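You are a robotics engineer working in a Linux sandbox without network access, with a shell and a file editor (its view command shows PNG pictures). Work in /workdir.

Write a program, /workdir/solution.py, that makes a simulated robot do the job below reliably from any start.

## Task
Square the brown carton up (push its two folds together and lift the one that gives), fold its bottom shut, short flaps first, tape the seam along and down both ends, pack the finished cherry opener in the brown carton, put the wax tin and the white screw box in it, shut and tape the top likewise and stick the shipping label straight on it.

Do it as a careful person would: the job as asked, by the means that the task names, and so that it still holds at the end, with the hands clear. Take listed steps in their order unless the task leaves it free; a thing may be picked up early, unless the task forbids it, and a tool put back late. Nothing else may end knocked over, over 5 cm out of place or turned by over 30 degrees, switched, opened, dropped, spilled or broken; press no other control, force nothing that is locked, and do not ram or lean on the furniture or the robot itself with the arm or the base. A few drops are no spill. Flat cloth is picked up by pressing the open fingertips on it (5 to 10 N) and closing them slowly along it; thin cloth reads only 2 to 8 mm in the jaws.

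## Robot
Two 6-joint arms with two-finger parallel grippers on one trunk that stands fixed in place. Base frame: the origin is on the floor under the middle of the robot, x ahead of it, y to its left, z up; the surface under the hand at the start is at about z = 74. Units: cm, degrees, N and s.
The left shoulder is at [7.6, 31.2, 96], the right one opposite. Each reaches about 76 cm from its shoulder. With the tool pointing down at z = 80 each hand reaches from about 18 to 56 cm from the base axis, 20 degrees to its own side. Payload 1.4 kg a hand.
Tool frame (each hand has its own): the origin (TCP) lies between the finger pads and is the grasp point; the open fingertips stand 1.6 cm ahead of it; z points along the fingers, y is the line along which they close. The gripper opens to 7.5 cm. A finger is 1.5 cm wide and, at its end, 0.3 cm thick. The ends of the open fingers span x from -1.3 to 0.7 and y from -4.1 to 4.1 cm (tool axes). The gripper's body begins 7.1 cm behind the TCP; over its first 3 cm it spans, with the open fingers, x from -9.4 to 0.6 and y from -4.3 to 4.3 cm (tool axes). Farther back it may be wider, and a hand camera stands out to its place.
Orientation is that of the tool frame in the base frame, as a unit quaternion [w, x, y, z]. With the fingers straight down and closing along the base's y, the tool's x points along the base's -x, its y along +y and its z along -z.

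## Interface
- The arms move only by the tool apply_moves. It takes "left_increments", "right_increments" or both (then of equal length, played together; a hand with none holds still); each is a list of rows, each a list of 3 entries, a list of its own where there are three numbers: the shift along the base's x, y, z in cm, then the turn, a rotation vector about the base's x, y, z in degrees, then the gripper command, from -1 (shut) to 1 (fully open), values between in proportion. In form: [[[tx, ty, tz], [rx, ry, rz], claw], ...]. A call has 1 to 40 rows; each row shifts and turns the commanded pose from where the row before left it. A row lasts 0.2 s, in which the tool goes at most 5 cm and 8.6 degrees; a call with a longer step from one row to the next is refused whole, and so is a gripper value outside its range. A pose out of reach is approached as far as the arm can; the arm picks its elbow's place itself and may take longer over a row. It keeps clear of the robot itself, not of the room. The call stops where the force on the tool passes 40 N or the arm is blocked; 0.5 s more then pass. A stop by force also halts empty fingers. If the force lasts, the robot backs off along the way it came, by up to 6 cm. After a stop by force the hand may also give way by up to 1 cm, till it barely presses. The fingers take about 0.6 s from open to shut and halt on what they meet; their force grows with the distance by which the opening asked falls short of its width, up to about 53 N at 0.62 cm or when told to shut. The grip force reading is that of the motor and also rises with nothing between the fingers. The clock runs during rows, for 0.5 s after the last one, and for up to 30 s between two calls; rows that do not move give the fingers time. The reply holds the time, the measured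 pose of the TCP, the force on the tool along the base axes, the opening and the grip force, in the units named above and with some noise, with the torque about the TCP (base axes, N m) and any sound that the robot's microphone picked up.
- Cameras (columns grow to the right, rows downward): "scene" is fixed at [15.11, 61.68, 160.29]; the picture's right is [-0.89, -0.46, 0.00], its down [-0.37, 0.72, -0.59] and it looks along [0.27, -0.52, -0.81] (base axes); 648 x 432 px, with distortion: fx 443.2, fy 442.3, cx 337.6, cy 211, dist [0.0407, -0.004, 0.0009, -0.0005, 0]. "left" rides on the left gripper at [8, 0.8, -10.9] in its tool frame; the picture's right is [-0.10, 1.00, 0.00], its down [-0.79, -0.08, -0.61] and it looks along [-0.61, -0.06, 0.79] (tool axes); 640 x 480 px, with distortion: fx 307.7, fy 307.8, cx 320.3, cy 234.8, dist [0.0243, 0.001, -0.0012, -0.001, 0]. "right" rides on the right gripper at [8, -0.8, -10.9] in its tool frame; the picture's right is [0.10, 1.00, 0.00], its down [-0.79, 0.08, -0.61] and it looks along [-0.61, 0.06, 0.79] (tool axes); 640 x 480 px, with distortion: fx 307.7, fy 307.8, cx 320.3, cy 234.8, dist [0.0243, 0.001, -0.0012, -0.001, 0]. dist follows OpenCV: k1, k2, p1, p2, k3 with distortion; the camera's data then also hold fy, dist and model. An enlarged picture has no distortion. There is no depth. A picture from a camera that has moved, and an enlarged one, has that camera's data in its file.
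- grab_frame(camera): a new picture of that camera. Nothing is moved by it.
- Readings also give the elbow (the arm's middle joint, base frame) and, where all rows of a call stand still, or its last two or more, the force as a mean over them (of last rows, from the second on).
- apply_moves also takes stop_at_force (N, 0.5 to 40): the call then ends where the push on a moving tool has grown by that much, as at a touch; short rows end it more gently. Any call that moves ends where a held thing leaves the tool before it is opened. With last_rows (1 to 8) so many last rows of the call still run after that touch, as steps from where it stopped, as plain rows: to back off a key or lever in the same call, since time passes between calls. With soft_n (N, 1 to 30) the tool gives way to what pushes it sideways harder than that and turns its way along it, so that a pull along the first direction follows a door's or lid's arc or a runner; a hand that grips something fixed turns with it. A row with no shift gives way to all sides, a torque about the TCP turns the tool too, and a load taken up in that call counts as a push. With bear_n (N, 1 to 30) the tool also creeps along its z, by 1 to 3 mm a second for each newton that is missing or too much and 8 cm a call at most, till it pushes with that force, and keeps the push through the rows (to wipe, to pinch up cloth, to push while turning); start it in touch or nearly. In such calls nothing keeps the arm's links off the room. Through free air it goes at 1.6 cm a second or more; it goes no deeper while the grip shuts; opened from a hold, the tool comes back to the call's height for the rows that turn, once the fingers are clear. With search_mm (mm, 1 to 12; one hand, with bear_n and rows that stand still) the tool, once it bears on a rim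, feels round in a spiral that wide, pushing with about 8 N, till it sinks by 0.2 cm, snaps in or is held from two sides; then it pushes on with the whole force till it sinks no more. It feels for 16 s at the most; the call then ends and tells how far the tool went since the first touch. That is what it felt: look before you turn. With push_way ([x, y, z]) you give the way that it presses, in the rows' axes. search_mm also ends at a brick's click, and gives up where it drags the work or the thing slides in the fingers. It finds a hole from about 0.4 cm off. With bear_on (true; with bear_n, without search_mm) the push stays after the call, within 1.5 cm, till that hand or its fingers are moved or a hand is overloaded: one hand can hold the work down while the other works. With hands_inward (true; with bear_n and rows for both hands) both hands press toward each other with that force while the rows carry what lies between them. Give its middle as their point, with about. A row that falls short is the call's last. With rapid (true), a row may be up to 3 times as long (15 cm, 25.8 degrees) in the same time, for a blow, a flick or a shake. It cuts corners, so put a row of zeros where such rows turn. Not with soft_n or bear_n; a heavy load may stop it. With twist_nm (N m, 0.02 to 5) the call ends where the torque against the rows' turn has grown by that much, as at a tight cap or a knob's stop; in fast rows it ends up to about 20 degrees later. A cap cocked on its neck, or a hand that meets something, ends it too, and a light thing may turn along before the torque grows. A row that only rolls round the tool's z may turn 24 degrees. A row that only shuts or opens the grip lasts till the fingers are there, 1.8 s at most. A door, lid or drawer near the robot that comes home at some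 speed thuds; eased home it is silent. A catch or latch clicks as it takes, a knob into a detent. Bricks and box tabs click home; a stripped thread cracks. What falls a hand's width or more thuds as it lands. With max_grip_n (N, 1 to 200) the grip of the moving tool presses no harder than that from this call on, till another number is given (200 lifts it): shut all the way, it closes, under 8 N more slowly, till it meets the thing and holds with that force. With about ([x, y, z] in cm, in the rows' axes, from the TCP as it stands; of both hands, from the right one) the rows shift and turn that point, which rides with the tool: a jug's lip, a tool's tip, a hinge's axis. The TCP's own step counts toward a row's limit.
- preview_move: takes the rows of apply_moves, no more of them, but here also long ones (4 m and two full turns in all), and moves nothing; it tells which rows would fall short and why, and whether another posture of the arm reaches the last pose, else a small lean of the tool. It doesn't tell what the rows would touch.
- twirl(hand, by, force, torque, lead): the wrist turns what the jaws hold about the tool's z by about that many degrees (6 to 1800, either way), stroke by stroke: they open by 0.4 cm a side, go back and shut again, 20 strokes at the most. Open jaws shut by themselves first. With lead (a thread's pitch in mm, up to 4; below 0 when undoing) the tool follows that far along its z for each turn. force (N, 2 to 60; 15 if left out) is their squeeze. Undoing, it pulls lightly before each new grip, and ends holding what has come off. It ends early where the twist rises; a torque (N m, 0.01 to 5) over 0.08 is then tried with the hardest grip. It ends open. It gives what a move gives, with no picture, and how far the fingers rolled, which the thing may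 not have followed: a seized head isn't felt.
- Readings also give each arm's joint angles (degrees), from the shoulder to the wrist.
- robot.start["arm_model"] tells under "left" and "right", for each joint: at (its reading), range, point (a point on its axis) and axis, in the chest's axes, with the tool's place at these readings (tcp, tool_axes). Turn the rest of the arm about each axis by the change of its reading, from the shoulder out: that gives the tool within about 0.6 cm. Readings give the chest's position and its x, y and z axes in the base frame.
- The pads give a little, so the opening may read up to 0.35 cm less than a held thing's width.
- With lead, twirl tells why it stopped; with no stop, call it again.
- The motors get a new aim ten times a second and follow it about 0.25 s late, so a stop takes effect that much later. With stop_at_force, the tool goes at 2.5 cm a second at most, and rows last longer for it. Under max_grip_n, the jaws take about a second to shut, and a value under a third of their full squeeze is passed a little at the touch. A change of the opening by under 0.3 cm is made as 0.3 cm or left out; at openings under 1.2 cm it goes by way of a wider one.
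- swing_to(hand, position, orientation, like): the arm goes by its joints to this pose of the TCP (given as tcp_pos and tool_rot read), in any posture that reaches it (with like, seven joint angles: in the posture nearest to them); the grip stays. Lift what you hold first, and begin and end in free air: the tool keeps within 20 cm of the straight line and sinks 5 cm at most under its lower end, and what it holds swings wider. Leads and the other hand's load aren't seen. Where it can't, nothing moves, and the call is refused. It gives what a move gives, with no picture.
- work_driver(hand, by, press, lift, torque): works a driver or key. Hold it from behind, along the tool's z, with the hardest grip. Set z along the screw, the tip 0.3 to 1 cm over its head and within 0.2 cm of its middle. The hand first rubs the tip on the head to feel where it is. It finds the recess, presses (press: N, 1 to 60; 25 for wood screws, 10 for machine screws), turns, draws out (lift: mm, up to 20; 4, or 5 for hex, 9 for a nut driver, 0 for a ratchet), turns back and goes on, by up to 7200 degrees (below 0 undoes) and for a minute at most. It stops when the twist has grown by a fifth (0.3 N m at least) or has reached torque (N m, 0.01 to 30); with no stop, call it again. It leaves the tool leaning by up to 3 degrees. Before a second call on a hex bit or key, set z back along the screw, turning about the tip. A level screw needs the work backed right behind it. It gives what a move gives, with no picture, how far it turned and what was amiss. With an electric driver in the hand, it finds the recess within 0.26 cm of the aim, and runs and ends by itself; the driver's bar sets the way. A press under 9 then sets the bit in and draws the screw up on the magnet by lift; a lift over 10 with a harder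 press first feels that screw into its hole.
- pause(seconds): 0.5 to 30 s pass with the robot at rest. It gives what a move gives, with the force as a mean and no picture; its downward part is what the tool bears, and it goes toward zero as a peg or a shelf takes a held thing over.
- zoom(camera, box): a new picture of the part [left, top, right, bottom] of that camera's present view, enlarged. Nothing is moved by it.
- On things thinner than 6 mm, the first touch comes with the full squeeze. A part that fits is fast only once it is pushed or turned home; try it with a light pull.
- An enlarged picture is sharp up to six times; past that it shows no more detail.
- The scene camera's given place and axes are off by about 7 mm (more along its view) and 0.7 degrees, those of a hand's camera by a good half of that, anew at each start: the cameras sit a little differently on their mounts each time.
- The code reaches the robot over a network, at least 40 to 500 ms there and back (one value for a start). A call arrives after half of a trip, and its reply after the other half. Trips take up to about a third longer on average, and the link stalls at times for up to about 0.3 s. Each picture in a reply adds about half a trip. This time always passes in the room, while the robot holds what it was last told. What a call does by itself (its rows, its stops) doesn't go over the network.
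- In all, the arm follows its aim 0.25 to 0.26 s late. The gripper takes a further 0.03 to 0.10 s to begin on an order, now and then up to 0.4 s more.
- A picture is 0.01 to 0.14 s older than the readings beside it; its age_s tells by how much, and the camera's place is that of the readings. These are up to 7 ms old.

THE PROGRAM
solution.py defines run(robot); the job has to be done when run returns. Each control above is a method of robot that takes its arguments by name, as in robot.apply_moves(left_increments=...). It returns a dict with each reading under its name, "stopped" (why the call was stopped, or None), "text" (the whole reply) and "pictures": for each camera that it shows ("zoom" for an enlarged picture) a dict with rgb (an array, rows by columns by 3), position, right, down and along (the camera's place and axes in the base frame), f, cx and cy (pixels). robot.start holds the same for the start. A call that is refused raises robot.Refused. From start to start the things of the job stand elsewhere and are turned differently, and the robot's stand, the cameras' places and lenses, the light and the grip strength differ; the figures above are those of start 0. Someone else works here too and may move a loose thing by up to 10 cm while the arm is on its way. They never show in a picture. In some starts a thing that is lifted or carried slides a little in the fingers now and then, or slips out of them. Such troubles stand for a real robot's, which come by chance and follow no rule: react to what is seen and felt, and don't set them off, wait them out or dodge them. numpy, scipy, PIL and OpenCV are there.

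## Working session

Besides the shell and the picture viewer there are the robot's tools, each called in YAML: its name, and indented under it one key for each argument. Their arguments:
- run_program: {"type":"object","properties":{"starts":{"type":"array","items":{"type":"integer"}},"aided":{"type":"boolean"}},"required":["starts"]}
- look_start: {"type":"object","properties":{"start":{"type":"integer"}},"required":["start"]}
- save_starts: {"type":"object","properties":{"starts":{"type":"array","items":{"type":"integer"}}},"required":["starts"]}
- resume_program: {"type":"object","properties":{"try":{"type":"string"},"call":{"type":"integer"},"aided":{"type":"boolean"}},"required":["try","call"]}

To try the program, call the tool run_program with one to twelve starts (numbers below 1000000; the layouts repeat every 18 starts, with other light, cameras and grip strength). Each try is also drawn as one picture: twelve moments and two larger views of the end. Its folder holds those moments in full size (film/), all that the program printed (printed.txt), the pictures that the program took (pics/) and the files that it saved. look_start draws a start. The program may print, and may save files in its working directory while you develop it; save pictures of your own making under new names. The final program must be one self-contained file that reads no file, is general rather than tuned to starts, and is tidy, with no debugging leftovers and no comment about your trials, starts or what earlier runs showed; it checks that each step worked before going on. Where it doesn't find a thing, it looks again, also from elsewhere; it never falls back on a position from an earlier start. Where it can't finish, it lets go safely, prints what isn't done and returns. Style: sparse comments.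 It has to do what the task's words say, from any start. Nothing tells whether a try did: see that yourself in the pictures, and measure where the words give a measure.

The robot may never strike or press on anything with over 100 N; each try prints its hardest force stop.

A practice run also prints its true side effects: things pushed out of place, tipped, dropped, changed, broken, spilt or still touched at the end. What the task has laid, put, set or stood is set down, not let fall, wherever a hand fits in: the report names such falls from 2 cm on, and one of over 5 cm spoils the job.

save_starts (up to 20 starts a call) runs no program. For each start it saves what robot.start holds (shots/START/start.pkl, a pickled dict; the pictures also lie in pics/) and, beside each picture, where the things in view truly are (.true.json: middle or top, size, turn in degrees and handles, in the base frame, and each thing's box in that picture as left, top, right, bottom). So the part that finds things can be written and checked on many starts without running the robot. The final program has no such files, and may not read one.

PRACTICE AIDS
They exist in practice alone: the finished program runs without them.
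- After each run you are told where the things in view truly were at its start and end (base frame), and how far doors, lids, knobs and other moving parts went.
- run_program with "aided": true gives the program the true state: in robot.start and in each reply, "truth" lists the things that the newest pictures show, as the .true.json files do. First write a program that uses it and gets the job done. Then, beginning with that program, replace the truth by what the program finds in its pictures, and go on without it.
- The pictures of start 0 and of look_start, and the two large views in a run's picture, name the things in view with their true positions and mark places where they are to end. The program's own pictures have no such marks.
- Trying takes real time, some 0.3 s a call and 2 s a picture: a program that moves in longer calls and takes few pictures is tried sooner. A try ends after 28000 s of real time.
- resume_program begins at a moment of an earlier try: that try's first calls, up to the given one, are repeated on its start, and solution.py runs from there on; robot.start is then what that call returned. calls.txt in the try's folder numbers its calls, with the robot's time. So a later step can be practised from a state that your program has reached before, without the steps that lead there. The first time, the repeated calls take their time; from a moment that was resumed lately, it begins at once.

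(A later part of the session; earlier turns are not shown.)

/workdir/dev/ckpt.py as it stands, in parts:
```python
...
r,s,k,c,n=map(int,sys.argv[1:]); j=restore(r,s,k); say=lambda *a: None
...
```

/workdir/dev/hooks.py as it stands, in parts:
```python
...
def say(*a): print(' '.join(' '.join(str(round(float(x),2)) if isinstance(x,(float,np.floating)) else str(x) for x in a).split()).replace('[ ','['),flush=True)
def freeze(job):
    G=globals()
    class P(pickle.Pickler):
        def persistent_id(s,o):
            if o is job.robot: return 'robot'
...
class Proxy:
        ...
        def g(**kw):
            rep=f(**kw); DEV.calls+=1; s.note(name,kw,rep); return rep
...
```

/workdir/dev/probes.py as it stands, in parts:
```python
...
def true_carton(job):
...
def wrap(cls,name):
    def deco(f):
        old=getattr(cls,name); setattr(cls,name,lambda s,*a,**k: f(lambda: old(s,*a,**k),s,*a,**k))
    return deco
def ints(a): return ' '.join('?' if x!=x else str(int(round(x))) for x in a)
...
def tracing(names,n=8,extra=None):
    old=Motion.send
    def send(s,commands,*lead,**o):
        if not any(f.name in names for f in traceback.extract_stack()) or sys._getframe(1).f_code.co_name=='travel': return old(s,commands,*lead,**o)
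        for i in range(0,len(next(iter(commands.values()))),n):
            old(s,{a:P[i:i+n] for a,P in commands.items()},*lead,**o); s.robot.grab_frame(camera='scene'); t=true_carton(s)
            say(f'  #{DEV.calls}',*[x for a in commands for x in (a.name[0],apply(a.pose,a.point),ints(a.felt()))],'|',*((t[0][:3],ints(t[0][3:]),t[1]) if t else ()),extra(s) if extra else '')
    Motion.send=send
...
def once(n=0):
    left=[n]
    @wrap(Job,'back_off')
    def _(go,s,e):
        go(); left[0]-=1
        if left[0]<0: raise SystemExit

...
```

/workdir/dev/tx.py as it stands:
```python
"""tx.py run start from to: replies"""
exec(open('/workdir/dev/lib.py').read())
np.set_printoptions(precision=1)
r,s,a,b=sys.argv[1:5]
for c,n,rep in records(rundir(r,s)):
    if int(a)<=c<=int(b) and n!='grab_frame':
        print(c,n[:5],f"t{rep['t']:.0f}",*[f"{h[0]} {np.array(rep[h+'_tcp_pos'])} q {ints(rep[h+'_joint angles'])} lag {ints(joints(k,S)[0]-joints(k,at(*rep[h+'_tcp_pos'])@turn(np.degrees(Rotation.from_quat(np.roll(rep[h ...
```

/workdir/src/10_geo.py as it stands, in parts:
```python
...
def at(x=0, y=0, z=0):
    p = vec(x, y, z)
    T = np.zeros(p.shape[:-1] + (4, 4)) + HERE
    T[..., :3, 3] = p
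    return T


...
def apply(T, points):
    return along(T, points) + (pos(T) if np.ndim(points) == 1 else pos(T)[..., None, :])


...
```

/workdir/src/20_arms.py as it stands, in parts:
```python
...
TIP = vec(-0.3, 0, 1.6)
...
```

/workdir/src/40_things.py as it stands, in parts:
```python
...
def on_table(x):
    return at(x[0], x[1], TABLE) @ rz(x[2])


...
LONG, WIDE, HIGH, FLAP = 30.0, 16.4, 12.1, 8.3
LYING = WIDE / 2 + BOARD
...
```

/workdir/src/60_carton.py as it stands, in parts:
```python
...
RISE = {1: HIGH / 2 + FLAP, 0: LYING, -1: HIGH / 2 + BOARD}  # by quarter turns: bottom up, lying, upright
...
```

run_program:
  starts: [2,3,4,5,6,7]
  aided: true

```text
start 2: the program ran to its end; ended at 1659 s after 741 calls; force stops 0; side effects: none; picture: runs/084_start2/film.png
truly, at the start (base frame, cm): brown carton middle [46.1, 2.9, 74.2], turned -97.0 degrees; finished cherry opener middle [41.7, 31.9, 76.0], turned -177.0 degrees; brown carton inside top [40.7, 3.6, 82.6], turned -97.0 degrees; wax tin middle [60.8, 27.0, 75.1], turned -13.0 degrees; white screw box middle [72.6, 36.7, 75.0], turned -45.0 degrees; shipping label middle [76.4, -35.1, 81.5], turned -105.0 degrees; brown carton left bottom flap middle [37.2, 10.9, 74.9], turned to 0.0 degrees (shut 90.0, open 0.0); brown carton back bottom flap middle [33.8, -12.1, 75.1], turned to 0.0 degrees (shut 90.0, open 0.0); brown carton left wall middle [47.0, 9.6, 74.9], turned to 2.0 degrees (shut 90.0, open 0.0); brown carton front bottom flap middle [36.0, 4.2, 74.2], turned to 0.0 degrees (shut 90.0, open 0.0); brown carton back wall middle [44.0, -13.5, 75.1], turned to 178.0 degrees (shut 90.0, open 0.0); brown carton left top flap middle [56.8, 8.3, 74.9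], turned to 0.0 degrees (shut 90.0, open 0.0); brown carton front top flap middle [56.3, 1.5, 74.2], turned to 0.0 degrees (shut 90.0, open 0.0); brown carton back top flap middle [54.2, -14.8, 75.1], turned to 0.0 degrees (shut 90.0, open 0.0); blue tape gun middle [45.4, -37.6, 76.9], turned 10.0 degrees
truly, at the end (base frame, cm): brown carton middle [50.3, 3.7, 80.2], turned -90.0 degrees; shipping label middle [45.9, 3.5, 86.5], turned 0.0 degrees; brown carton left top flap middle [42.0, 14.6, 85.4], turned to 97.0 degrees (shut 90.0, open 0.0); brown carton right top flap middle [41.7, -7.4, 85.6], turned to 94.6 degrees (shut 90.0, open 0.0); brown carton left wall middle [41.9, 18.8, 80.2], turned to 88.9 degrees (shut 90.0, open 0.0); brown carton right wall middle [41.7, -11.6, 80.2], turned to 88.9 degrees (shut 90.0, open 0.0); blue tape gun middle [45.2, -37.9, 76.9], turned 10.0 degrees; brown carton back top flap middle [37.6, 3.5, 86.3], turned to 90.2 degrees (shut 90.0, open 0.0)
truly, parts that move: brown carton left bottom flap turns from 90 (shut) to 0 (open) degrees: 0 at the start, 0 to 159.8 on the way, 89.7 at the end; brown carton back bottom flap turns from 90 (shut) to 0 (open) degrees: 0 at the start, 0 to 90.6 on the way, 90 at the end; brown carton left wall turns from 90 (shut) to 0 (open) degrees: 2 at the start, 2 to 133 on the way, 88.9 at the end; brown carton front bottom flap turns from 90 (shut) to 0 (open) degrees: 0 at the start, 0 to 90.6 on the way, 90 at the end; brown carton back wall turns from 90 (shut) to 0 (open) degrees: 178 at the start, 47 to 178 on the way, 91.1 at the end; brown carton left top flap turns from 90 (shut) to 0 (open) degrees: 0 at the start, 0 to 160.6 on the way, 97 at the end; brown carton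 front top flap turns from 90 (shut) to 0 (open) degrees: 0 at the start, -2.1 to 90.6 on the way, 90.6 at the end; brown carton back top flap turns from 90 (shut) to 0 (open) degrees: 0 at the start, -0.1 to 90.5 on the way, 90.2 at the end

start 3: the program ran to its end; ended at 1165 s after 585 calls; force stops 0; side effects: tape gun is still touched; picture: runs/084_start3/film.png
truly, at the start (base frame, cm): brown carton middle [30.9, -8.0, 74.2], turned -78.0 degrees; finished cherry opener middle [32.4, 24.4, 76.0], turned -175.0 degrees; brown carton inside top [25.6, -9.1, 82.6], turned -78.0 degrees; wax tin middle [59.4, 26.0, 75.1], turned 79.0 degrees; white screw box middle [54.5, 17.3, 75.0], turned -101.0 degrees; shipping label middle [55.5, -46.0, 81.5], turned -56.0 degrees; wax rag middle [43.5, 54.3, 90.1], its own corners [[32.7, 64.8, 90.1], [32.8, 44.1, 90.1], [53.7, 44.1, 90.1], [53.6, 64.9, 90.1]], 100% lying open; brown carton back wall middle [34.2, -24.1, 75.1], turned to 178.0 degrees (shut 90.0, open 0.0); brown carton front bottom flap middle [20.9, -10.0, 74.2], turned to 0.0 degrees (shut 90.0, open 0.0); brown carton left wall middle [29.6, -1.3, 74.9], turned to 2.0 degrees (shut 90.0, open 0.0); brown carton back bottom flap middle [24.2, -26.2, 75.1], turned to 0.0 degrees (shut 90.0, open 0.0); brown carton front top flap middle [41.0, -5.9, 74.2], turned to 0.0 degrees (shut 90.0, open 0.0); brown carton back top flap middle [44.3, -22.0, 75.1], turned to 0.0 degrees (shut 90.0, open 0.0); brown carton left bottom flap middle [19.9, -3.3, 74.9], turned to 0.0 degrees (shut 90.0, open 0.0); brown carton left top flap middle [39.2, 0.7, 74.9], turned to 0.0 degrees (shut 90.0, open 0.0); leaflet middle [61.2,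 -13.2, 87.3], turned -90.0 degrees
truly, at the end (base frame, cm): brown carton middle [50.5, 0.8, 80.2], turned -91.0 degrees; finished cherry opener middle [42.1, 0.3, 76.8], turned 88.0 degrees; white screw box middle [42.7, -1.6, 79.8], turned 79.0 degrees; shipping label middle [55.5, -46.0, 81.5], turned -56.0 degrees; brown carton back top flap middle [37.0, 0.5, 88.8], turned to 53.4 degrees (shut 90.0, open 0.0); brown carton front top flap middle [47.2, 0.9, 88.8], turned to 53.4 degrees (shut 90.0, open 0.0); brown carton right top flap middle [41.8, -10.3, 85.6], turned to 94.6 degrees (shut 90.0, open 0.0); blue tape gun middle [44.6, 22.3, 113.0], turned -31.0 degrees; brown carton back wall middle [33.7, 0.6, 80.2], turned to 92.0 degrees (shut 90.0, open 0.0); brown carton left top flap middle [42.5, 11.7, 85.6], turned to 93.9 degrees (shut 90.0, open 0.0); brown carton back bottom flap middle [37.9, 0.5, 74.2], turned to 90.0 degrees (shut 90.0, open 0.0); brown carton front bottom flap middle [46.4, 0.9, 74.2], turned to 90.0 degrees (shut 90.0, open 0.0); leaflet middle [61.2, -13.2, 87.3], turned -90.0 degrees; brown carton left wall middle [42.4, 15.9, 80.2], turned to 88.0 degrees (shut 90.0, open 0.0); brown carton left bottom flap middle [42.5, 11.7, 74.5], turned to 89.7 degrees (shut 90.0, open 0.0)
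truly, parts that move: brown carton back wall turns from 90 (shut) to 0 (open) degrees: 178 at the start, 45.9 to 178 on the way, 92 at the end; brown carton front bottom flap turns from 90 (shut) to 0 (open) degrees: 0 at the start, 0 to 90.5 on the way, 90 at the end; brown carton left wall turns from 90 (shut) to 0 (open) degrees: 2 at the start, 2 to 134.1 on the way, 88 at the end; brown carton back bottom flap turns from 90 (shut) to 0 (open) degrees: 0 at the start, 0 to 90.6 on the way, 90 at the end; brown carton front top flap turns from 90 (shut) to 0 (open) degrees: 0 at the start, -1.4 to 90.4 on the way, 53.4 at the end; brown carton back top flap turns from 90 (shut) to 0 (open) degrees: 0 at the start, -0.1 to 90.4 on the way, 53.4 at the end; brown carton left bottom flap turns from 90 (shut) to 0 (open) degrees: 0 at the start, 0 to 160.2 on the way, 89.7 at the end; brown carton left top flap turns from 90 (shut) to 0 (open) degrees: 0 at the start, 0 to 156.1 on the way, 93.9 at the end

start 4: the program ran to its end; ended at 1490 s after 711 calls; force stops 0; side effects: none; picture: runs/084_start4/film.png
truly, at the start (base frame, cm): brown carton middle [34.5, -2.8, 74.2], turned -90.0 degrees; finished cherry opener middle [34.0, 24.0, 76.0], turned 180.0 degrees; brown carton inside top [29.0, -2.8, 82.6], turned -90.0 degrees; wax tin middle [63.1, 22.3, 75.1], turned -179.0 degrees; white screw box middle [62.8, 30.7, 75.0], turned -32.0 degrees; shipping label middle [59.5, -44.0, 81.5], turned -90.0 degrees; wax rag middle [48.5, 54.3, 90.1], its own corners [[37.7, 64.8, 90.1], [37.8, 44.1, 90.1], [58.7, 44.1, 90.1], [58.6, 64.9, 90.1]], 100% lying open; brown carton back wall middle [34.5, -19.2, 75.1], turned to 178.0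 degrees (shut 90.0, open 0.0); brown carton back bottom flap middle [24.2, -19.2, 75.1], turned to 0.0 degrees (shut 90.0, open 0.0); brown carton front bottom flap middle [24.2, -2.8, 74.2], turned to 0.0 degrees (shut 90.0, open 0.0); brown carton back top flap middle [44.8, -19.2, 75.1], turned to 0.0 degrees (shut 90.0, open 0.0); brown carton left wall middle [34.5, 4.0, 74.9], turned to 2.0 degrees (shut 90.0, open 0.0); brown carton front top flap middle [44.8, -2.8, 74.2], turned to 0.0 degrees (shut 90.0, open 0.0); brown carton left bottom flap middle [24.6, 4.0, 74.9], turned to 0.0 degrees (shut 90.0, open 0.0); brown carton left top flap middle [44.4, 4.0, 74.9], turned to 0.0 degrees (shut 90.0, open 0.0); disc magnet middle [48.6, 79.6, 90.6], turned 0.0 degrees
truly, at the end (base frame, cm): brown carton middle [50.3, 1.3, 80.2], turned -87.0 degrees; shipping label middle [45.9, 0.9, 86.5], turned 3.0 degrees; wax rag middle [48.5, 54.3, 90.1], its own corners [[37.7, 64.8, 90.1], [37.8, 44.1, 90.1], [58.7, 44.1, 90.1], [58.6, 64.9, 90.1]], 100% lying open; brown carton right top flap middle [42.4, -10.5, 85.9], turned to 90.6 degrees (shut 90.0, open 0.0); brown carton left top flap middle [41.4, 11.5, 85.5], turned to 95.0 degrees (shut 90.0, open 0.0); brown carton back top flap middle [37.7, -0.1, 86.3], turned to 90.0 degrees (shut 90.0, open 0.0); brown carton left wall middle [41.0, 15.6, 80.2], turned to 87.8 degrees (shut 90.0, open 0.0); blue tape gun middle [35.6, -46.8, 76.9], turned 10.0 degrees; brown carton front top flap middle [46.1, 1.0, 86.3], turned to 90.3 degrees (shut 90.0, open 0.0)
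truly, parts that move: brown carton back wall turns from 90 (shut) to 0 (open) degrees: 178 at the start, 45.6 to 178 on the way, 92.2 at the end; brown carton back bottom flap turns from 90 (shut) to 0 (open) degrees: 0 at the start, 0 to 90.5 on the way, 90 at the end; brown carton front bottom flap turns from 90 (shut) to 0 (open) degrees: 0 at the start, 0 to 90.4 on the way, 90 at the end; brown carton back top flap turns from 90 (shut) to 0 (open) degrees: 0 at the start, 0 to 90.3 on the way, 90 at the end; brown carton left wall turns from 90 (shut) to 0 (open) degrees: 2 at the start, 2 to 134.4 on the way, 87.8 at the end; brown carton front top flap turns from 90 (shut) to 0 (open) degrees: 0 at the start, -1.1 to 90.4 on the way, 90.3 at the end; brown carton left bottom flap turns from 90 (shut) to 0 (open) degrees: 0 at the start, 0 to 160.2 on the way, 89.8 at the end; brown carton left top flap turns from 90 (shut) to 0 (open) degrees: 0 at the start, 0 to 157.9 on the way, 95 at the end

start 5: the program ran to its end; ended at 1126 s after 533 calls; force stops 0; side effects: none; picture: runs/084_start5/film.png
truly, at the start (base frame, cm): brown carton middle [47.1, 11.8, 74.2], turned -93.0 degrees; finished cherry opener middle [43.7, 41.6, 76.0], turned -179.0 degrees; brown carton inside top [41.6, 12.0, 82.6], turned -93.0 degrees; wax tin middle [68.8, 29.9, 75.1], turned 39.0 degrees; white screw box middle [76.6, 39.2, 75.0], turned -104.0 degrees; shipping label middle [76.1, -29.7, 81.5], turned -125.0 degrees; brown carton back bottom flap middle [36.0, -4.2, 75.1], turned to 0.0 degrees (shut 90.0, open 0.0); brown carton back wall middle [46.3, -4.7, 75.1], turned to 178.0 degrees (shut 90.0, open 0.0); brown carton front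 bottom flap middle [36.8, 12.3, 74.2], turned to 0.0 degrees (shut 90.0, open 0.0); brown carton left bottom flap middle [37.5, 19.0, 74.9], turned to 0.0 degrees (shut 90.0, open 0.0); brown carton left wall middle [47.4, 18.5, 74.9], turned to 2.0 degrees (shut 90.0, open 0.0); brown carton back top flap middle [56.5, -5.2, 75.1], turned to 0.0 degrees (shut 90.0, open 0.0); brown carton left top flap middle [57.3, 18.0, 74.9], turned to 0.0 degrees (shut 90.0, open 0.0); blue tape gun middle [45.4, -32.6, 76.9], turned 10.0 degrees; brown carton front top flap middle [57.3, 11.3, 74.2], turned to 0.0 degrees (shut 90.0, open 0.0)
truly, at the end (base frame, cm): brown carton middle [42.2, -1.5, 80.2], turned -101.0 degrees; finished cherry opener middle [33.9, -1.1, 76.8], turned 79.0 degrees; brown carton inside top [33.9, 0.2, 74.8], turned -101.0 degrees; wax tin middle [32.8, -9.1, 77.7], turned -63.0 degrees; white screw box middle [32.7, -8.6, 79.8], turned 78.0 degrees; shipping label middle [76.1, -29.7, 81.5], turned -125.0 degrees; brown carton right top flap middle [31.5, -11.0, 86.9], turned to 76.4 degrees (shut 90.0, open 0.0); brown carton back top flap middle [25.5, 1.2, 90.5], turned to 0.1 degrees (shut 90.0, open 0.0); brown carton right wall middle [30.9, -15.0, 80.2], turned to 87.7 degrees (shut 90.0, open 0.0); brown carton front top flap middle [41.6, -1.3, 90.5], turned to 8.3 degrees (shut 90.0, open 0.0); brown carton left top flap middle [36.2, 10.7, 85.2], turned to 99.9 degrees (shut 90.0, open 0.0); brown carton back wall middle [25.5, 1.2, 80.2], turned to 92.3 degrees (shut 90.0, open 0.0); brown carton right bottom flap middle [31.5, -10.9, 74.5], turned to 89.7 degrees (shut 90.0, open 0.0); brown carton left wall middle [36.8, 14.8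, 80.2], turned to 87.7 degrees (shut 90.0, open 0.0); brown carton back bottom flap middle [29.6, 0.4, 74.2], turned to 90.0 degrees (shut 90.0, open 0.0); brown carton front bottom flap middle [38.1, -0.6, 74.2], turned to 90.0 degrees (shut 90.0, open 0.0)
truly, parts that move: brown carton back bottom flap turns from 90 (shut) to 0 (open) degrees: 0 at the start, 0 to 90.7 on the way, 90 at the end; brown carton back wall turns from 90 (shut) to 0 (open) degrees: 178 at the start, 45 to 178 on the way, 92.3 at the end; brown carton front bottom flap turns from 90 (shut) to 0 (open) degrees: 0 at the start, 0 to 90.6 on the way, 90 at the end; brown carton left bottom flap turns from 90 (shut) to 0 (open) degrees: 0 at the start, 0 to 161.8 on the way, 89.7 at the end; brown carton left wall turns from 90 (shut) to 0 (open) degrees: 2 at the start, 2 to 135 on the way, 87.7 at the end; brown carton back top flap turns from 90 (shut) to 0 (open) degrees: 0 at the start, -0.2 to 3.8 on the way, 0.1 at the end; brown carton left top flap turns from 90 (shut) to 0 (open) degrees: 0 at the start, 0 to 163.8 on the way, 99.9 at the end; brown carton front top flap turns from 90 (shut) to 0 (open) degrees: 0 at the start, -0.7 to 17.7 on the way, 8.3 at the end

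start 6: the program ran to its end; ended at 1143 s after 560 calls; force stops 0; side effects: tape gun is still touched; picture: runs/084_start6/film.png
truly, at the start (base frame, cm): brown carton middle [40.5, 1.7, 74.2], turned -81.0 degrees; finished cherry opener middle [37.4, 37.4, 76.0], turned 177.0 degrees; brown carton inside top [35.1, 0.9, 82.6], turned -81.0 degrees; wax tin middle [57.4, 32.2, 75.1], turned -9.0 degrees; white screw box middle [70.4, 26.8, 75.0], turned -30.0 degrees; shipping label middle [63.6, -37.0, 81.5], turned -98.0 degrees; brown carton front bottom flap middle [30.3, 0.2, 74.2], turned to 0.0 degrees (shut 90.0, open 0.0); brown carton back bottom flap middle [32.8, -16.1, 75.1], turned to 0.0 degrees (shut 90.0, open 0.0); brown carton left wall middle [39.5, 8.4, 74.9], turned to 2.0 degrees (shut 90.0, open 0.0); brown carton left bottom flap middle [29.7, 6.9, 74.9], turned to 0.0 degrees (shut 90.0, open 0.0); brown carton left top flap middle [49.2, 9.8, 74.9], turned to 0.0 degrees (shut 90.0, open 0.0); brown carton back wall middle [42.9, -14.6, 75.1], turned to 178.0 degrees (shut 90.0, open 0.0); brown carton front top flap middle [50.6, 3.2, 74.2], turned to 0.0 degrees (shut 90.0, open 0.0); brown carton back top flap middle [53.1, -13.1, 75.1], turned to 0.0 degrees (shut 90.0, open 0.0); blue tape gun middle [40.4, -37.6, 76.9], turned 10.0 degrees; leaflet middle [69.1, -3.5, 87.3], turned -83.0 degrees
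truly, at the end (base frame, cm): brown carton middle [51.3, 5.4, 80.2], turned -90.0 degrees; shipping label middle [63.6, -37.0, 81.5], turned -98.0 degrees; blue tape gun middle [42.1, -20.0, 101.0], turned 178.0 degrees; brown carton left top flap middle [43.0, 16.1, 85.5], turned to 95.7 degrees (shut 90.0, open 0.0); brown carton back top flap middle [38.6, 4.8, 86.3], turned to 90.2 degrees (shut 90.0, open 0.0); brown carton front top flap middle [47.1, 5.4, 86.3], turned to 90.4 degrees (shut 90.0, open 0.0); brown carton left wall middle [42.8, 20.3, 80.2], turned to 87.7 degrees (shut 90.0, open 0.0); brown carton back wall middle [34.4, 4.7, 80.2], turned to 92.3 degrees (shut 90.0, open 0.0); brown carton right top flap middle [42.7, -5.9, 85.5], turned to 95.0 degrees (shut 90.0, open 0.0); brown carton right wall middle [42.9, -10.1, 80.2], turned to 87.7 degrees (shut 90.0, open 0.0); leaflet middle [69.1, -3.5, 87.3], turned -83.0 degrees; label feeder middle [66.1, -37.3, 77.7], turned -98.0 degrees
truly, parts that move: brown carton front bottom flap turns from 90 (shut) to 0 (open) degrees: 0 at the start, 0 to 90.4 on the way, 90 at the end; brown carton back bottom flap turns from 90 (shut) to 0 (open) degrees: 0 at the start, 0 to 90.5 on the way, 90 at the end; brown carton left wall turns from 90 (shut) to 0 (open) degrees: 2 at the start, 2 to 133.8 on the way, 87.7 at the end; brown carton left bottom flap turns from 90 (shut) to 0 (open) degrees: 0 at the start, 0 to 158.5 on the way, 89.7 at the end; brown carton left top flap turns from 90 (shut) to 0 (open) degrees: 0 at the start, 0 to 159.1 on the way, 95.7 at the end; brown carton back wall turns from 90 (shut) to 0 (open) degrees: 178 at the start, 46.2 to 178 on the way, 92.3 at the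 end; brown carton front top flap turns from 90 (shut) to 0 (open) degrees: 0 at the start, -2.3 to 90.4 on the way, 90.4 at the end; brown carton back top flap turns from 90 (shut) to 0 (open) degrees: 0 at the start, -0.4 to 90.4 on the way, 90.2 at the end

start 7: the program ran to its end; ended at 1734 s after 782 calls; force stops 0; side effects: none; picture: runs/084_start7/film.png
truly, at the start (base frame, cm): brown carton middle [34.5, 2.2, 74.2], turned -90.0 degrees; finished cherry opener middle [41.8, 31.8, 76.0], turned -2.0 degrees; brown carton inside top [29.0, 2.2, 82.6], turned -90.0 degrees; wax tin middle [61.6, 25.1, 75.1], turned -37.0 degrees; white screw box middle [54.1, -5.9, 75.0], turned 114.0 degrees; shipping label middle [59.5, -39.0, 81.5], turned -90.0 degrees; brown carton back wall middle [34.5, -14.2, 75.1], turned to 178.0 degrees (shut 90.0, open 0.0); brown carton back bottom flap middle [24.2, -14.2, 75.1], turned to 0.0 degrees (shut 90.0, open 0.0); brown carton left wall middle [34.5, 9.0, 74.9], turned to 2.0 degrees (shut 90.0, open 0.0); brown carton back top flap middle [44.8, -14.2, 75.1], turned to 0.0 degrees (shut 90.0, open 0.0); brown carton left bottom flap middle [24.6, 9.0, 74.9], turned to 0.0 degrees (shut 90.0, open 0.0); brown carton front bottom flap middle [24.2, 2.2, 74.2], turned to 0.0 degrees (shut 90.0, open 0.0); brown carton left top flap middle [44.4, 9.0, 74.9], turned to 0.0 degrees (shut 90.0, open 0.0); brown carton front top flap middle [44.8, 2.2, 74.2], turned to 0.0 degrees (shut 90.0, open 0.0); blue tape gun middle [35.4, -42.6, 76.9], turned 10.0 degrees; leaflet middle [67.9, -7.0, 87.3], turned -90.0 degrees
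truly, at the end (base frame, cm): brown carton middle [51.3, 4.3, 80.2], turned -89.0 degrees; shipping label middle [46.5, 4.5, 86.5], turned 0.0 degrees; brown carton left top flap middle [42.7, 15.2, 85.6], turned to 93.8 degrees (shut 90.0, open 0.0); brown carton right top flap middle [43.0, -6.7, 85.9], turned to 90.0 degrees (shut 90.0, open 0.0); wax rag middle [48.5, 59.3, 90.1], its own corners [[37.7, 69.8, 90.1], [37.8, 49.1, 90.1], [58.7, 49.1, 90.1], [58.6, 69.9, 90.1]], 100% lying open; brown carton left wall middle [42.6, 19.4, 80.2], turned to 90.4 degrees (shut 90.0, open 0.0); blue tape gun middle [35.6, -42.2, 76.9], turned 9.0 degrees; brown carton back top flap middle [38.6, 4.3, 86.3], turned to 90.0 degrees (shut 90.0, open 0.0)
truly, parts that move: brown carton back wall turns from 90 (shut) to 0 (open) degrees: 178 at the start, 47.6 to 178 on the way, 89.6 at the end; brown carton back bottom flap turns from 90 (shut) to 0 (open) degrees: 0 at the start, 0 to 90.6 on the way, 90 at the end; brown carton left wall turns from 90 (shut) to 0 (open) degrees: 2 at the start, 2 to 132.4 on the way, 90.4 at the end; brown carton back top flap turns from 90 (shut) to 0 (open) degrees: 0 at the start, -0.3 to 90.3 on the way, 90 at the end; brown carton left bottom flap turns from 90 (shut) to 0 (open) degrees: 0 at the start, 0 to 160 on the way, 89.7 at the end; brown carton front bottom flap turns from 90 (shut) to 0 (open) degrees: 0 at the start, 0 to 90.7 on the way, 90 at the end; brown carton left top flap turns from 90 (shut) to 0 (open) degrees: 0 at the start, 0 to 156 on the way, 93.8 at the end; brown carton front top flap turns from 90 (shut) to 0 (open) degrees: 0 at the start, -1.3 to 90.4 on the way, 90.3 at the end
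```

```bash
cd /workdir; dev/dg
```

```text
--- 084_start2
4 #145 !! a long flap stands up fold_long_flaps
4 #164 !! a long flap stands up fold_long_flaps
4 #193 !! a long flap stands up fold_long_flaps
5 #239 REACH send<travel<hand_over<bring_gun
5 #239 !! a pose was out of reach travel<hand_over<bring_gun<tape_seam
13 #737 label True m0.91 [4. -0.2 0. ] 0.0 1
13 == end #737 t1651 cpu62
--- 084_start3
6 #279 !! the right hand meets something settle<carry<slide_carton<turn_carton<turn_upright
12 #513 stopped in row 13 (left hand): the arm was blocked; the commanded pose rip, snap send<move<rips<<lambda>
12 #513 !! move<rips<lay_strip<tape_seam
12 #514 REACH send<move<back_off<<lambda>
12 #534 stopped in row 14 (left hand): the arm was blocked; the commanded pose rip, snap send<move<rips<<lambda>
12 #534 !! move<rips<lay_strip<tape_seam
12 #557 stopped in row 14 (left hand): the arm was blocked; the commanded pose rip, snap send<move<rips<<lambda>
12 #557 !! move<rips<lay_strip<tape_seam
12 #558 stopped in row 6 (left hand): the arm was blocked; the commanded pose send<move<back_off<<lambda>
12 #576 stopped in row 9 (left hand): the arm was blocked; the commanded pose rip, snap send<move<rips<<lambda>
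12 #576 !! move<rips<lay_strip<tape_seam
12 #577 REACH send<move<back_off<<lambda>
12 #578 stopped in row 8 (left hand): the arm was blocked; the commanded pose send<move<back_off<<lambda>
12 #581 stopped in row 5 (left hand): the arm was blocked; the commanded pose send<travel<lay_strip<<lambda>
12 #581 !! travel<lay_strip<tape_seam
--- 084_start4
7 #343 !! the left hand meets something settle<grasp<pick<take_up<pack
8 #409 !! the tin is not in the carton pack
9 #419 locate box False
9 #423 locate box False
9 #427 locate box False
11 #492 !! the left hand meets something settle<crease<fold_long_flaps
11 #519 REACH send<move<crease<fold_long_flaps
11 #519 !! a pose was out of reach move<crease<fold_long_flaps
11 #520 REACH send<move<back_off<<lambda>
12 #572 load l [-0.1 0.1 -0.8] [0.6 -0.8 0.1] m0.52 roller [-0.4 19.3 3.8] e [0.1 0.5 -0. ]
13 #707 label True m0.89 [3.6 0. 0. ] 0.0 0
13 == end #707 t1482 cpu61
--- 084_start5
5 #169 load l [-0.2 -0.3 -0.9] [0.8 -0.1 -1.9] m0.47 roller [-1.3 18.5 3.8] e [0.4 -0.7 0.4]
5 #208 load r [-0. -0. -1.] [-0.4 -5.1 0.4] m0.46 roller [0.6 -18.8 4.4] e [0.1 0.2 -0.1]
5 #252 stopped in row 19 (right hand): the held thing left the tool; the comm send<travel<put<bring_gun
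5 #252 !! travel<put<bring_gun<tape_seam
9 #423 !! the box is not in the carton pack
10 #445 !! a short flap stands up fold_short_flaps
10 #464 !! a short flap stands up fold_short_flaps
11 #498 !! a long flap stands up fold_long_flaps
11 #530 !! a long flap stands up fold_long_flaps
--- 084_start6
12 #473 load l [-0.2 -0.4 -1. ] [0.5 1.4 -0.8] m0.54 roller [-1.3 18.3 3.9] e [-0.4 -0. 0.6]
12 #508 stopped in row 16 (right hand): the arm was blocked; the commanded pos send<travel<lay_strip<<lambda>
12 #508 !! travel<lay_strip<tape_seam
12 #525 stopped in row 9 (right hand): the arm was blocked; the commanded pose rip, snap send<move<rips<<lambda>
12 #525 !! move<rips<lay_strip<tape_seam
12 #529 stopped in row 7 (right hand): the arm was blocked; the commanded pose send<move<back_off<<lambda>
12 #530 stopped in row 6 (right hand): the arm was blocked; the commanded pose send<travel<lay_strip<<lambda>
12 #530 !! travel<lay_strip<tape_seam
12 #531 stopped in row 6 (right hand): the arm was blocked; the commanded pose send<move<back_off<<lambda>
12 #534 stopped in row 2 (right hand): the arm was blocked; the commanded pose send<travel<lay_strip<<lambda>
12 #534 !! travel<lay_strip<tape_seam
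12 #535 stopped in row 6 (right hand): the arm was blocked; the commanded pose send<move<back_off<<lambda>
12 #551 stopped in row 9 (right hand): the arm was blocked; the commanded pose snap send<move<rips<<lambda>
12 #551 !! move<rips<lay_strip<tape_seam
12 #552 stopped in row 6 (right hand): the arm was blocked; the commanded pose send<move<back_off<<lambda>
12 #557 stopped in row 4 (right hand): the arm was blocked; the commanded pose send<travel<lay_strip<<lambda>
12 #557 !! travel<lay_strip<tape_seam
12 #558 stopped in row 6 (right hand): the arm was blocked; the commanded pose send<move<back_off<<lambda>
--- 084_start7
2 #72 see k0 [33. -7.3 -2.3] 87 0 -1 -1 0 d [0. -0.1 -0. ] m0.74/18
2 #85 see k0 [33.6 -2.6 0.8] 86 0 -1 -1 0 d [0.6 -0.6 0.8] m0.67/36 | e [0. -0.1 -0. ] 87 0 0 0 0 tilt 0
4 #138 !! a long flap stands up fold_long_flaps
4 #168 !! a long flap stands up fold_long_flaps
4 #196 !! a long flap stands up fold_long_flaps
4 #215 !! a long flap stands up fold_long_flaps
7 #416 locate opener False
7 #422 locate opener False
7 #426 locate opener False
7 #430 locate opener False
7 #432 !! the opener does not keep its place pick<take_up<pack
7 #443 locate opener False
12 #648 load l [-0.3 -0.2 -1.8] [-0.1 -2.1 1. ] m0.54 roller [-0.6 18.8 3.8] e [0. 0.2 0.2]
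13 #778 label True m1.00 [3.3 0.1 0. ] -1.0 0
13 == end #778 t1726 cpu78
```

```bash
cd /workdir && for s in 2 7; do sed -n '/== 4/,/== 5/p' runs/084_start$s/printed.txt | grep -v confirm | sed 's/ d \[[^]]*\]//; s/ e \[[^]]*\]//; s/tilt 90//' | cut -c1-110; done; sed -n '/== 10/,$p' runs/084_start5/printed.txt | grep -v confirm | sed 's/ d \[[^]]*\]//; s/ e \[[^]]*\]//; s/tilt 90//' | grep . | cut -c1-110
```

```text
== 4 fold the bottom's long flaps #116 t279 cpu14
#120 see k1 [37.6 -0.1 0.2] 89 0 94 -1 97 m0.89/1 | 89 0 96 0 98 
#131 see k1 [38.1 -0.2 -2. ] 88 0 94 53 97 m0.78/1 | 88 0 96 53 98 
#145 see k1 [36.9 -0.1 -4.4] 88 27 94 53 97 m0.89/1 | 88 25 96 53 98 
#145 !! a long flap stands up fold_long_flaps
#152 see k1 [37.1 -0.2 -4.4] 88 25 94 53 97 m0.86/1 | 88 25 96 53 98 
#164 see k1 [35.8 0.5 -8.2] 88 27 94 53 97 m0.84/1 | 88 26 96 53 97 
#164 !! a long flap stands up fold_long_flaps
#172 see k1 [35.8 0.3 -8.4] 88 27 94 53 97 m0.86/1 | 88 26 96 53 97 
#181 see k1 [37. -0.2 -0.5] 91 27 94 53 97 m0.91/1 | 91 26 96 53 97 
#193 see k1 [35.7 0.7 -5.6] 90 32 94 53 97 m0.90/1 | 90 31 96 53 97 
#193 !! a long flap stands up fold_long_flaps
#200 see k1 [35.6 0.7 -5.5] 90 32 94 53 97 m0.91/1 | 90 31 96 53 97 
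#212 see k1 [34.2 1.5 -6.5] 88 52 94 53 97 m0.77/1 | 88 53 96 53 97 
== 5 tape the bottom #212 t515 cpu23
== 4 fold the bottom's long flaps #122 t281 cpu20
#126 see k1 [37.6 -0.1 -0.4] 90 0 97 -2 98 m0.85/1 | 90 0 96 0 99 
#138 see k1 [36.5 -0.7 -3.5] 88 0 97 39 98 m0.88/1 | 88 0 96 40 99 
#138 !! a long flap stands up fold_long_flaps
#145 see k1 [36.6 -0.7 -4. ] 88 0 97 39 98 m0.86/1 | 88 0 96 40 99 
#156 see k1 [36.8 -0.8 -4.1] 88 0 97 53 98 m0.88/1 | 88 0 96 53 99 
#168 see k1 [35.4 -0.7 -7.2] 88 25 97 53 98 m0.94/1 | 88 26 96 53 98 
#168 !! a long flap stands up fold_long_flaps
#175 see k1 [35.3 -0.7 -7.2] 87 26 97 53 98 m0.94/1 | 88 26 96 53 98 
#184 see k1 [37.1 -0.3 -0.6] 90 26 97 53 98 m0.90/1 | 90 26 96 53 98 
#196 see k1 [36.3 0.5 -5.6] 89 30 97 53 98 m0.95/1 | 89 30 96 53 98 
#196 !! a long flap stands up fold_long_flaps
#203 see k1 [36.3 0.4 -5.7] 89 30 97 53 98 m0.91/1 | 89 30 96 53 98 
#215 see k1 [34.3 1.2 -9.4] 88 32 97 53 98 m0.93/1 | 88 31 96 53 98 
#215 !! a long flap stands up fold_long_flaps
#222 see k1 [34.3 1.4 -9. ] 88 32 97 53 98 m0.91/1 | 88 31 96 53 98 
#231 see k1 [37.1 -0.2 -1.4] 90 32 97 53 98 m0.89/1 | 91 31 96 53 98 
#243 see k1 [36.8 0.1 -2.6] 90 54 97 53 98 m0.94/1 | 91 53 96 53 98 
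== 5 tape the bottom #243 t582 cpu32
== 10 fold the top's short flaps #429 t906 cpu38
#433 see k-1 [38. 0.2 -0.8] 89 -1 0 2 -2 m0.95/1 | 89 0 0 1 0 
#445 see k-1 [37.6 0.1 -0.9] 89 -1 93 2 77 m0.94/1 | 89 0 97 1 76 
#445 !! a short flap stands up fold_short_flaps
#452 see k-1 [37.5 0. -1. ] 89 -1 90 2 76 m0.98/1 | 89 0 97 1 76 
#464 see k-1 [37.8 -0. -0.7] 89 -1 98 2 77 m0.93/1 | 89 0 100 1 76 
#464 !! a short flap stands up fold_short_flaps
#471 see k-1 [37.7 0. -0.8] 89 -1 98 2 76 m0.92/1 | 89 0 100 1 76 
#483 see k-1 [37.8 0. -1. ] 89 -2 98 2 78 m0.90/1 | 89 0 100 1 76 
== 11 fold the top's long flaps #483 t1015 cpu42
#487 see k-1 [37.7 0. -0.9] 89 -3 98 3 78 m0.93/1 | 89 0 100 1 76 
#498 see k-1 [34.5 -0.1 -3.4] 89 11 98 2 78 m0.90/1 | 88 8 100 0 76 
#498 !! a long flap stands up fold_long_flaps
#505 see k-1 [34.1 0.1 -3.2] 88 8 98 1 78 m0.93/1 | 88 8 100 0 76 
#514 see k-1 [36.8 0.4 -2.1] 88 7 98 1 78 m0.93/1 | 88 8 100 0 76 
#530 see k-1 [32.8 -0.2 -11. ] 88 3 98 1 78 m0.78/13 | 88 8 100 0 76 
#530 !! a long flap stands up fold_long_flaps
                                                                                                              
```

```bash
cd /workdir && cat dev/ckpt.py dev/tips.py; dev/py dev/tx.py 84 2 132 142; dev/py dev/tx.py 84 2 201 209
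```

```text
"""ckpt.py run start step call newstep: make a checkpoint in the middle of a step (file stepNN.pkl, runs `step` again)"""
exec(open('/workdir/dev/lib.py').read())
r,s,k,c,n=map(int,sys.argv[1:]); j=restore(r,s,k); say=lambda *a: None
old=Motion.take
def take(self,rep):
    old(self,rep)
    if self.robot.r.R[0][0]>c: raise SystemExit
Motion.take=take
try: j.work(k)
except SystemExit: pass
Motion.take=old
pickle.dump((k,c,freeze(j)),open(rundir(r,s)+f'/step{n:02d}.pkl','wb')); print([(a.load and a.load.name,a.opening) for a in j.arms])
exec(open('/workdir/dev/lib.py').read())
np.set_printoptions(precision=1)
r,s,k,a,b=map(int,sys.argv[1:6])
j=restore(r,s,k)
for c,n,rep in records(rundir(r,s)):
    if a<=c<=b and 'sent' in rep:
        for A,S in zip(j.arms,rep['sent']): A.sent=S; A.read(rep)
        say(c,*[x for A in j.arms for x in (A.name[0],apply(A.pose,TIP),'cmd',apply(A.sent,TIP)-apply(A.read_pose,TIP),'lag',A.lag,'F',A.felt(),ints(rep[A.name+'_force']))])
132 apply t325 l [ 26.1  12.6 115.7] q 65 -27 0 100 72 115 -99 lag 0 -1 1 0 0 0 F 0 1 -1 o0.0 g42 | r [48.8 -1.4 95. ] q 22 53 0 43 67 58 30 lag 0 1 -2 1 0 0 F 6 3 2 o0.0 g39 |  
133 apply t328 l [ 25.4   1.1 102.6] q 45 5 0 92 63 57 -39 lag 0 0 0 -1 0 0 F 0 0 0 o0.0 g42 | r [48.8 -1.4 94.8] q 22 53 0 43 67 58 30 lag 0 1 -2 1 0 0 F 0 1 0 o0.0 g39 |  
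136 apply t331 l [ 25.6   1.  102.5] q 45 6 0 92 62 57 -39 lag 0 0 1 -1 0 0 F -1 1 -1 o0.0 g42 | r [48.9 -1.4 94.3] q 22 55 0 40 69 59 30 lag 0 0 0 0 0 0 F 1 0 1 o0.0 g39 |  
137 apply t332 l [ 25.6   0.9 102.5] q 45 6 0 92 62 57 -39 lag 0 0 1 -1 0 0 F -1 0 0 o0.0 g42 | r [49.  -1.7 94.2] q 22 55 0 41 69 59 30 lag 0 0 0 0 0 0 F 9 2 2 o0.0 g39 |  
138 apply t333 l [ 25.6   0.9 102.5] q 45 6 0 92 62 57 -39 lag 0 0 1 -1 0 0 F 0 -1 0 o0.0 g42 | r [49.  -1.6 94.3] q 22 54 0 41 68 59 30 lag 0 0 -1 1 0 0 F 7 2 1 o0.0 g39 |  
139 apply t338 l [34.7  2.1 93.4] q 35 26 0 84 61 57 -50 lag 0 0 1 -1 1 0 F 1 0 3 o0.0 g41 | r [47.1 -1.6 94.5] q 23 47 0 53 63 59 31 lag 0 -1 1 -1 0 0 F 6 2 1 o0.0 g39 |  
140 pause t348 l [34.6  2.2 93.3] q 35 26 0 84 61 57 -50 lag 0 0 1 0 1 0 F 1 0 2 o0.0 g41 | r [47.2 -1.6 94.5] q 23 47 0 53 63 59 31 lag 0 -1 1 -1 0 0 F 0 1 0 o0.0 g39 |  
141 apply t350 l [ 35.7   0.6 103. ] q 35 26 0 63 76 54 -50 lag 0 0 1 -1 0 0 F 4 -2 2 o0.0 g42 | r [49.1 -1.5 94.7] q 22 54 0 40 69 59 30 lag 0 0 1 0 0 0 F -2 0 0 o0.0 g39 |  
142 apply t353 l [ 27.6  20.6 110.3] q 28 -44 0 119 60 82 -101 lag 2 0 1 0 -1 1 F 1 1 -2 o0.0 g42 | r [49.1 -1.5 94.7] q 22 54 0 40 69 59 30 lag 0 0 1 0 0 0 F -2 -1 0 o0.0 g39 |  
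201 apply t484 l [ 24.9  13.5 114. ] q 68 -30 0 106 71 116 -94 lag 0 0 1 0 0 0 F 0 0 1 o1.99 g0 | r [46.9 -2.  94.5] q 27 48 0 48 71 57 -48 lag 0 0 0 0 0 0 F -7 -3 -2 o0.0 g42 |  
202 apply t488 l [ 26.6   2.3 101.5] q 42 7 0 93 64 55 -47 lag 0 0 0 0 0 0 F -4 2 -2 o0.0 g41 | r [46.9 -2.  94.5] q 27 48 0 48 71 57 -48 lag 0 0 0 0 0 0 F -2 -1 0 o0.0 g42 |  
205 apply t490 l [ 26.6   2.3 101.5] q 42 6 0 93 64 55 -47 lag 0 1 0 0 0 0 F -1 0 -1 o0.0 g41 | r [46.9 -1.6 94.5] q 27 48 0 48 70 57 -48 lag 0 0 0 0 0 0 F -3 -1 0 o0.0 g42 |  
206 apply t495 l [34.2  1.7 96.3] q 36 19 0 88 58 55 -54 lag 0 2 3 3 2 0 F 2 -2 10 o0.0 g41 | r [44.6 -1.4 93.9] q 29 42 0 59 65 56 -47 lag 0 0 0 0 0 0 F 0 0 0 o0.0 g42 |  
207 pause t505 l [34.2  1.7 96.3] q 36 19 0 88 58 55 -54 lag 0 2 3 3 2 -1 F 2 0 8 o0.0 g42 | r [44.6 -1.3 94. ] q 29 42 0 59 65 56 -47 lag 0 0 0 0 0 0 F 0 0 0 o0.0 g41 |  
208 apply t507 l [ 33.    1.8 103. ] q 36 21 0 71 76 53 -53 lag 0 0 0 0 0 0 F -5 3 -2 o0.0 g41 | r [46.6 -1.4 94.3] q 28 47 0 49 70 56 -48 lag 0 1 -1 0 0 0 F -3 -2 -1 o0.0 g42 |  
209 apply t510 l [ 27.4  12.7 114.7] q 58 -24 0 98 73 108 -102 lag 0 0 0 -1 0 1 F -1 0 -1 o0.0 g41 | r [46.6 -1.4 94.4] q 28 47 0 49 70 56 -48 lag 0 1 -1 1 0 0 F -2 0 0 o0.0 g41 |  
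```

```bash
cd /workdir && dev/py dev/ckpt.py 84 2 4 131 20; cat > dev/x2.py <<'EOF'
once(0)
def ex(s):
    t=true_carton(s)
    if not t: return ''
    p=apply(inv(on_table(t[0])@at(z=RISE[s.turns]+HIGH/2))@s.left.pose,TIP); g=apply(inv(s.mouth)@s.left.goal,TIP)
    return f'r{np.hypot(p[0]+LYING,p[2]):.1f} a{np.degrees(np.arctan2(p[0]+LYING,p[2])):.0f} goal a{np.degrees(np.arctan2(g[0]+LYING,g[2])):.0f} push {ints(s.left.push)}'
tracing(['crease'],3,ex)
@wrap(Job,'confirm_carton')
def _(go,s): go(); say('hand z',s.left.goal[:3,2],'x',s.left.goal[:3,0])
EOF
python3 dev/build.py x2.py from=84:2:20 stop=5
```

```text
[(None, 0.0), (None, 0.0)]
resume 084_start2 call 131
2046 lines
```

resume_program:
  try: "084_start2"
  call: 131
  aided: true

```text
start 2: the program ran to its end; ended at 328 s after 7 calls; force stops 0; side effects: none; picture: runs/085_start2/film.png
truly, at the start (base frame, cm): brown carton middle [46.1, 2.9, 74.2], turned -97.0 degrees; finished cherry opener middle [41.7, 31.9, 76.0], turned -177.0 degrees; brown carton inside top [40.7, 3.6, 82.6], turned -97.0 degrees; wax tin middle [60.8, 27.0, 75.1], turned -13.0 degrees; white screw box middle [72.6, 36.7, 75.0], turned -45.0 degrees; shipping label middle [76.4, -35.1, 81.5], turned -105.0 degrees; brown carton left bottom flap middle [37.2, 10.9, 74.9], turned to 0.0 degrees (shut 90.0, open 0.0); brown carton back bottom flap middle [33.8, -12.1, 75.1], turned to 0.0 degrees (shut 90.0, open 0.0); brown carton left wall middle [47.0, 9.6, 74.9], turned to 2.0 degrees (shut 90.0, open 0.0); brown carton front bottom flap middle [36.0, 4.2, 74.2], turned to 0.0 degrees (shut 90.0, open 0.0); brown carton back wall middle [44.0, -13.5, 75.1], turned to 178.0 degrees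 (shut 90.0, open 0.0); brown carton left top flap middle [56.8, 8.3, 74.9], turned to 0.0 degrees (shut 90.0, open 0.0); brown carton front top flap middle [56.3, 1.5, 74.2], turned to 0.0 degrees (shut 90.0, open 0.0); brown carton back top flap middle [54.2, -14.8, 75.1], turned to 0.0 degrees (shut 90.0, open 0.0); blue tape gun middle [45.4, -37.6, 76.9], turned 10.0 degrees
truly, at the end (base frame, cm): brown carton middle [29.5, 0.1, 88.4], turned -92.0 degrees; finished cherry opener middle [41.7, 31.9, 76.0], turned -177.0 degrees; brown carton inside top [37.9, -0.2, 93.9], turned -92.0 degrees; wax tin middle [60.8, 27.0, 75.1], turned -13.0 degrees; white screw box middle [72.6, 36.7, 75.0], turned -45.0 degrees; shipping label middle [76.4, -35.1, 81.5], turned -105.0 degrees; brown carton front bottom flap middle [29.5, 0.1, 98.7], turned to 0.1 degrees (shut 90.0, open 0.0); brown carton left bottom flap middle [38.2, 10.6, 93.6], turned to 96.2 degrees (shut 90.0, open 0.0); brown carton back bottom flap middle [43.0, -0.9, 97.0], turned to 53.4 degrees (shut 90.0, open 0.0); brown carton right bottom flap middle [37.7, -11.5, 93.5], turned to 97.8 degrees (shut 90.0, open 0.0); brown carton left wall middle [38.5, 14.7, 88.4], turned to 88.0 degrees (shut 90.0, open 0.0); brown carton right wall middle [37.4, -15.6, 88.4], turned to 88.0 degrees (shut 90.0, open 0.0); brown carton back wall middle [46.4, -1.0, 88.4], turned to 92.0 degrees (shut 90.0, open 0.0); brown carton front top flap middle [29.7, 0.1, 78.1], turned to 1.8 degrees (shut 90.0, open 0.0); brown carton left top flap middle [38.5, 14.7, 78.5], turned to 0.0 degrees (shut 90.0, open 0.0); brown carton right top flap middle [37.4, -15.6, 78.5], turned to 0.0 degrees (shut 90.0, open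 0.0)
truly, parts that move: brown carton left bottom flap turns from 90 (shut) to 0 (open) degrees: 0 at the start, 0 to 159.8 on the way, 96.2 at the end; brown carton back bottom flap turns from 90 (shut) to 0 (open) degrees: 0 at the start, 0 to 90.6 on the way, 53.4 at the end; brown carton left wall turns from 90 (shut) to 0 (open) degrees: 2 at the start, 2 to 133 on the way, 88 at the end; brown carton front bottom flap turns from 90 (shut) to 0 (open) degrees: 0 at the start, 0 to 0.1 on the way, 0.1 at the end; brown carton back wall turns from 90 (shut) to 0 (open) degrees: 178 at the start, 47 to 178 on the way, 92 at the end; brown carton left top flap turns from 90 (shut) to 0 (open) degrees: 0 at the start, 0 to 0 on the way, 0 at the end; brown carton front top flap turns from 90 (shut) to 0 (open) degrees: 0 at the start, -0.7 to 1.8 on the way, 1.8 at the end; brown carton back top flap turns from 90 (shut) to 0 (open) degrees: 0 at the start, 0 to 6.7 on the way, 1.2 at the end
```

```bash
cd /workdir && dev/pr
```

```text
--- 085_start2
== 4 fold the bottom's long flaps #131 t319 cpu0
#134 REACH send<send<travel<look
#134 !! a pose was out of reach travel<look<see_carton<fold_long_flaps
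```

```bash
cd /workdir && sed -i 's/if self.robot.r.R\[0\]\[0\]>c: raise SystemExit/if next(x[0] for x in self.robot.r.R if x[1]!="grab_frame")>c: raise SystemExit/' dev/ckpt.py; dev/py dev/ckpt.py 84 2 4 131 20; python3 dev/build.py x2.py from=84:2:20 stop=5
```

```text
[(None, 0.0), (None, 0.0)]
resume 084_start2 call 131
2046 lines
```

resume_program:
  try: "084_start2"
  call: 131
  aided: true

```text
start 2: the program ran to its end; ended at 374 s after 35 calls; force stops 0; side effects: none; picture: runs/086_start2/film.png
truly, at the start (base frame, cm): brown carton middle [46.1, 2.9, 74.2], turned -97.0 degrees; finished cherry opener middle [41.7, 31.9, 76.0], turned -177.0 degrees; brown carton inside top [40.7, 3.6, 82.6], turned -97.0 degrees; wax tin middle [60.8, 27.0, 75.1], turned -13.0 degrees; white screw box middle [72.6, 36.7, 75.0], turned -45.0 degrees; shipping label middle [76.4, -35.1, 81.5], turned -105.0 degrees; brown carton left bottom flap middle [37.2, 10.9, 74.9], turned to 0.0 degrees (shut 90.0, open 0.0); brown carton back bottom flap middle [33.8, -12.1, 75.1], turned to 0.0 degrees (shut 90.0, open 0.0); brown carton left wall middle [47.0, 9.6, 74.9], turned to 2.0 degrees (shut 90.0, open 0.0); brown carton front bottom flap middle [36.0, 4.2, 74.2], turned to 0.0 degrees (shut 90.0, open 0.0); brown carton back wall middle [44.0, -13.5, 75.1], turned to 178.0 degrees (shut 90.0, open 0.0); brown carton left top flap middle [56.8, 8.3, 74.9], turned to 0.0 degrees (shut 90.0, open 0.0); brown carton front top flap middle [56.3, 1.5, 74.2], turned to 0.0 degrees (shut 90.0, open 0.0); brown carton back top flap middle [54.2, -14.8, 75.1], turned to 0.0 degrees (shut 90.0, open 0.0); blue tape gun middle [45.4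, -37.6, 76.9], turned 10.0 degrees
truly, at the end (base frame, cm): brown carton middle [28.5, 1.2, 88.4], turned -96.0 degrees; finished cherry opener middle [41.7, 31.9, 76.0], turned -177.0 degrees; brown carton inside top [36.9, 0.4, 93.9], turned -96.0 degrees; wax tin middle [60.8, 27.0, 75.1], turned -13.0 degrees; white screw box middle [72.6, 36.7, 75.0], turned -45.0 degrees; shipping label middle [76.4, -35.1, 81.5], turned -105.0 degrees; brown carton right bottom flap middle [35.9, -10.9, 93.5], turned to 97.5 degrees (shut 90.0, open 0.0); brown carton front bottom flap middle [30.2, 1.0, 98.3], turned to 24.8 degrees (shut 90.0, open 0.0); brown carton right wall middle [35.3, -15.1, 88.4], turned to 87.7 degrees (shut 90.0, open 0.0); brown carton back bottom flap middle [41.8, -0.8, 97.0], turned to 53.4 degrees (shut 90.0, open 0.0); brown carton left bottom flap middle [37.8, 11.0, 93.6], turned to 96.1 degrees (shut 90.0, open 0.0); brown carton left wall middle [38.4, 15.2, 88.4], turned to 87.7 degrees (shut 90.0, open 0.0); brown carton back wall middle [45.2, -1.1, 88.4], turned to 92.3 degrees (shut 90.0, open 0.0); brown carton right top flap middle [35.3, -15.1, 78.5], turned to 0.0 degrees (shut 90.0, open 0.0); brown carton front top flap middle [28.5, 1.2, 78.1], turned to 0.6 degrees (shut 90.0, open 0.0); brown carton back top flap middle [45.1, -1.1, 78.1], turned to 1.7 degrees (shut 90.0, open 0.0)
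truly, parts that move: brown carton left bottom flap turns from 90 (shut) to 0 (open) degrees: 0 at the start, 0 to 96.2 on the way, 96.1 at the end; brown carton back bottom flap turns from 90 (shut) to 0 (open) degrees: 0 at the start, 0 to 74.4 on the way, 53.4 at the end; brown carton left wall turns from 90 (shut) to 0 (open) degrees: 2 at the start, 2 to 88.3 on the way, 87.7 at the end; brown carton front bottom flap turns from 90 (shut) to 0 (open) degrees: 0 at the start, 0 to 25.5 on the way, 24.8 at the end; brown carton back wall turns from 90 (shut) to 0 (open) degrees: 178 at the start, 91.1 to 178 on the way, 92.3 at the end; brown carton left top flap turns from 90 (shut) to 0 (open) degrees: 0 at the start, 0 to 0 on the way, 0 at the end; brown carton front top flap turns from 90 (shut) to 0 (open) degrees: 0 at the start, 0 to 1.8 on the way, 0.6 at the end; brown carton back top flap turns from 90 (shut) to 0 (open) degrees: 0 at the start, 0 to 1.9 on the way, 1.7 at the end
```

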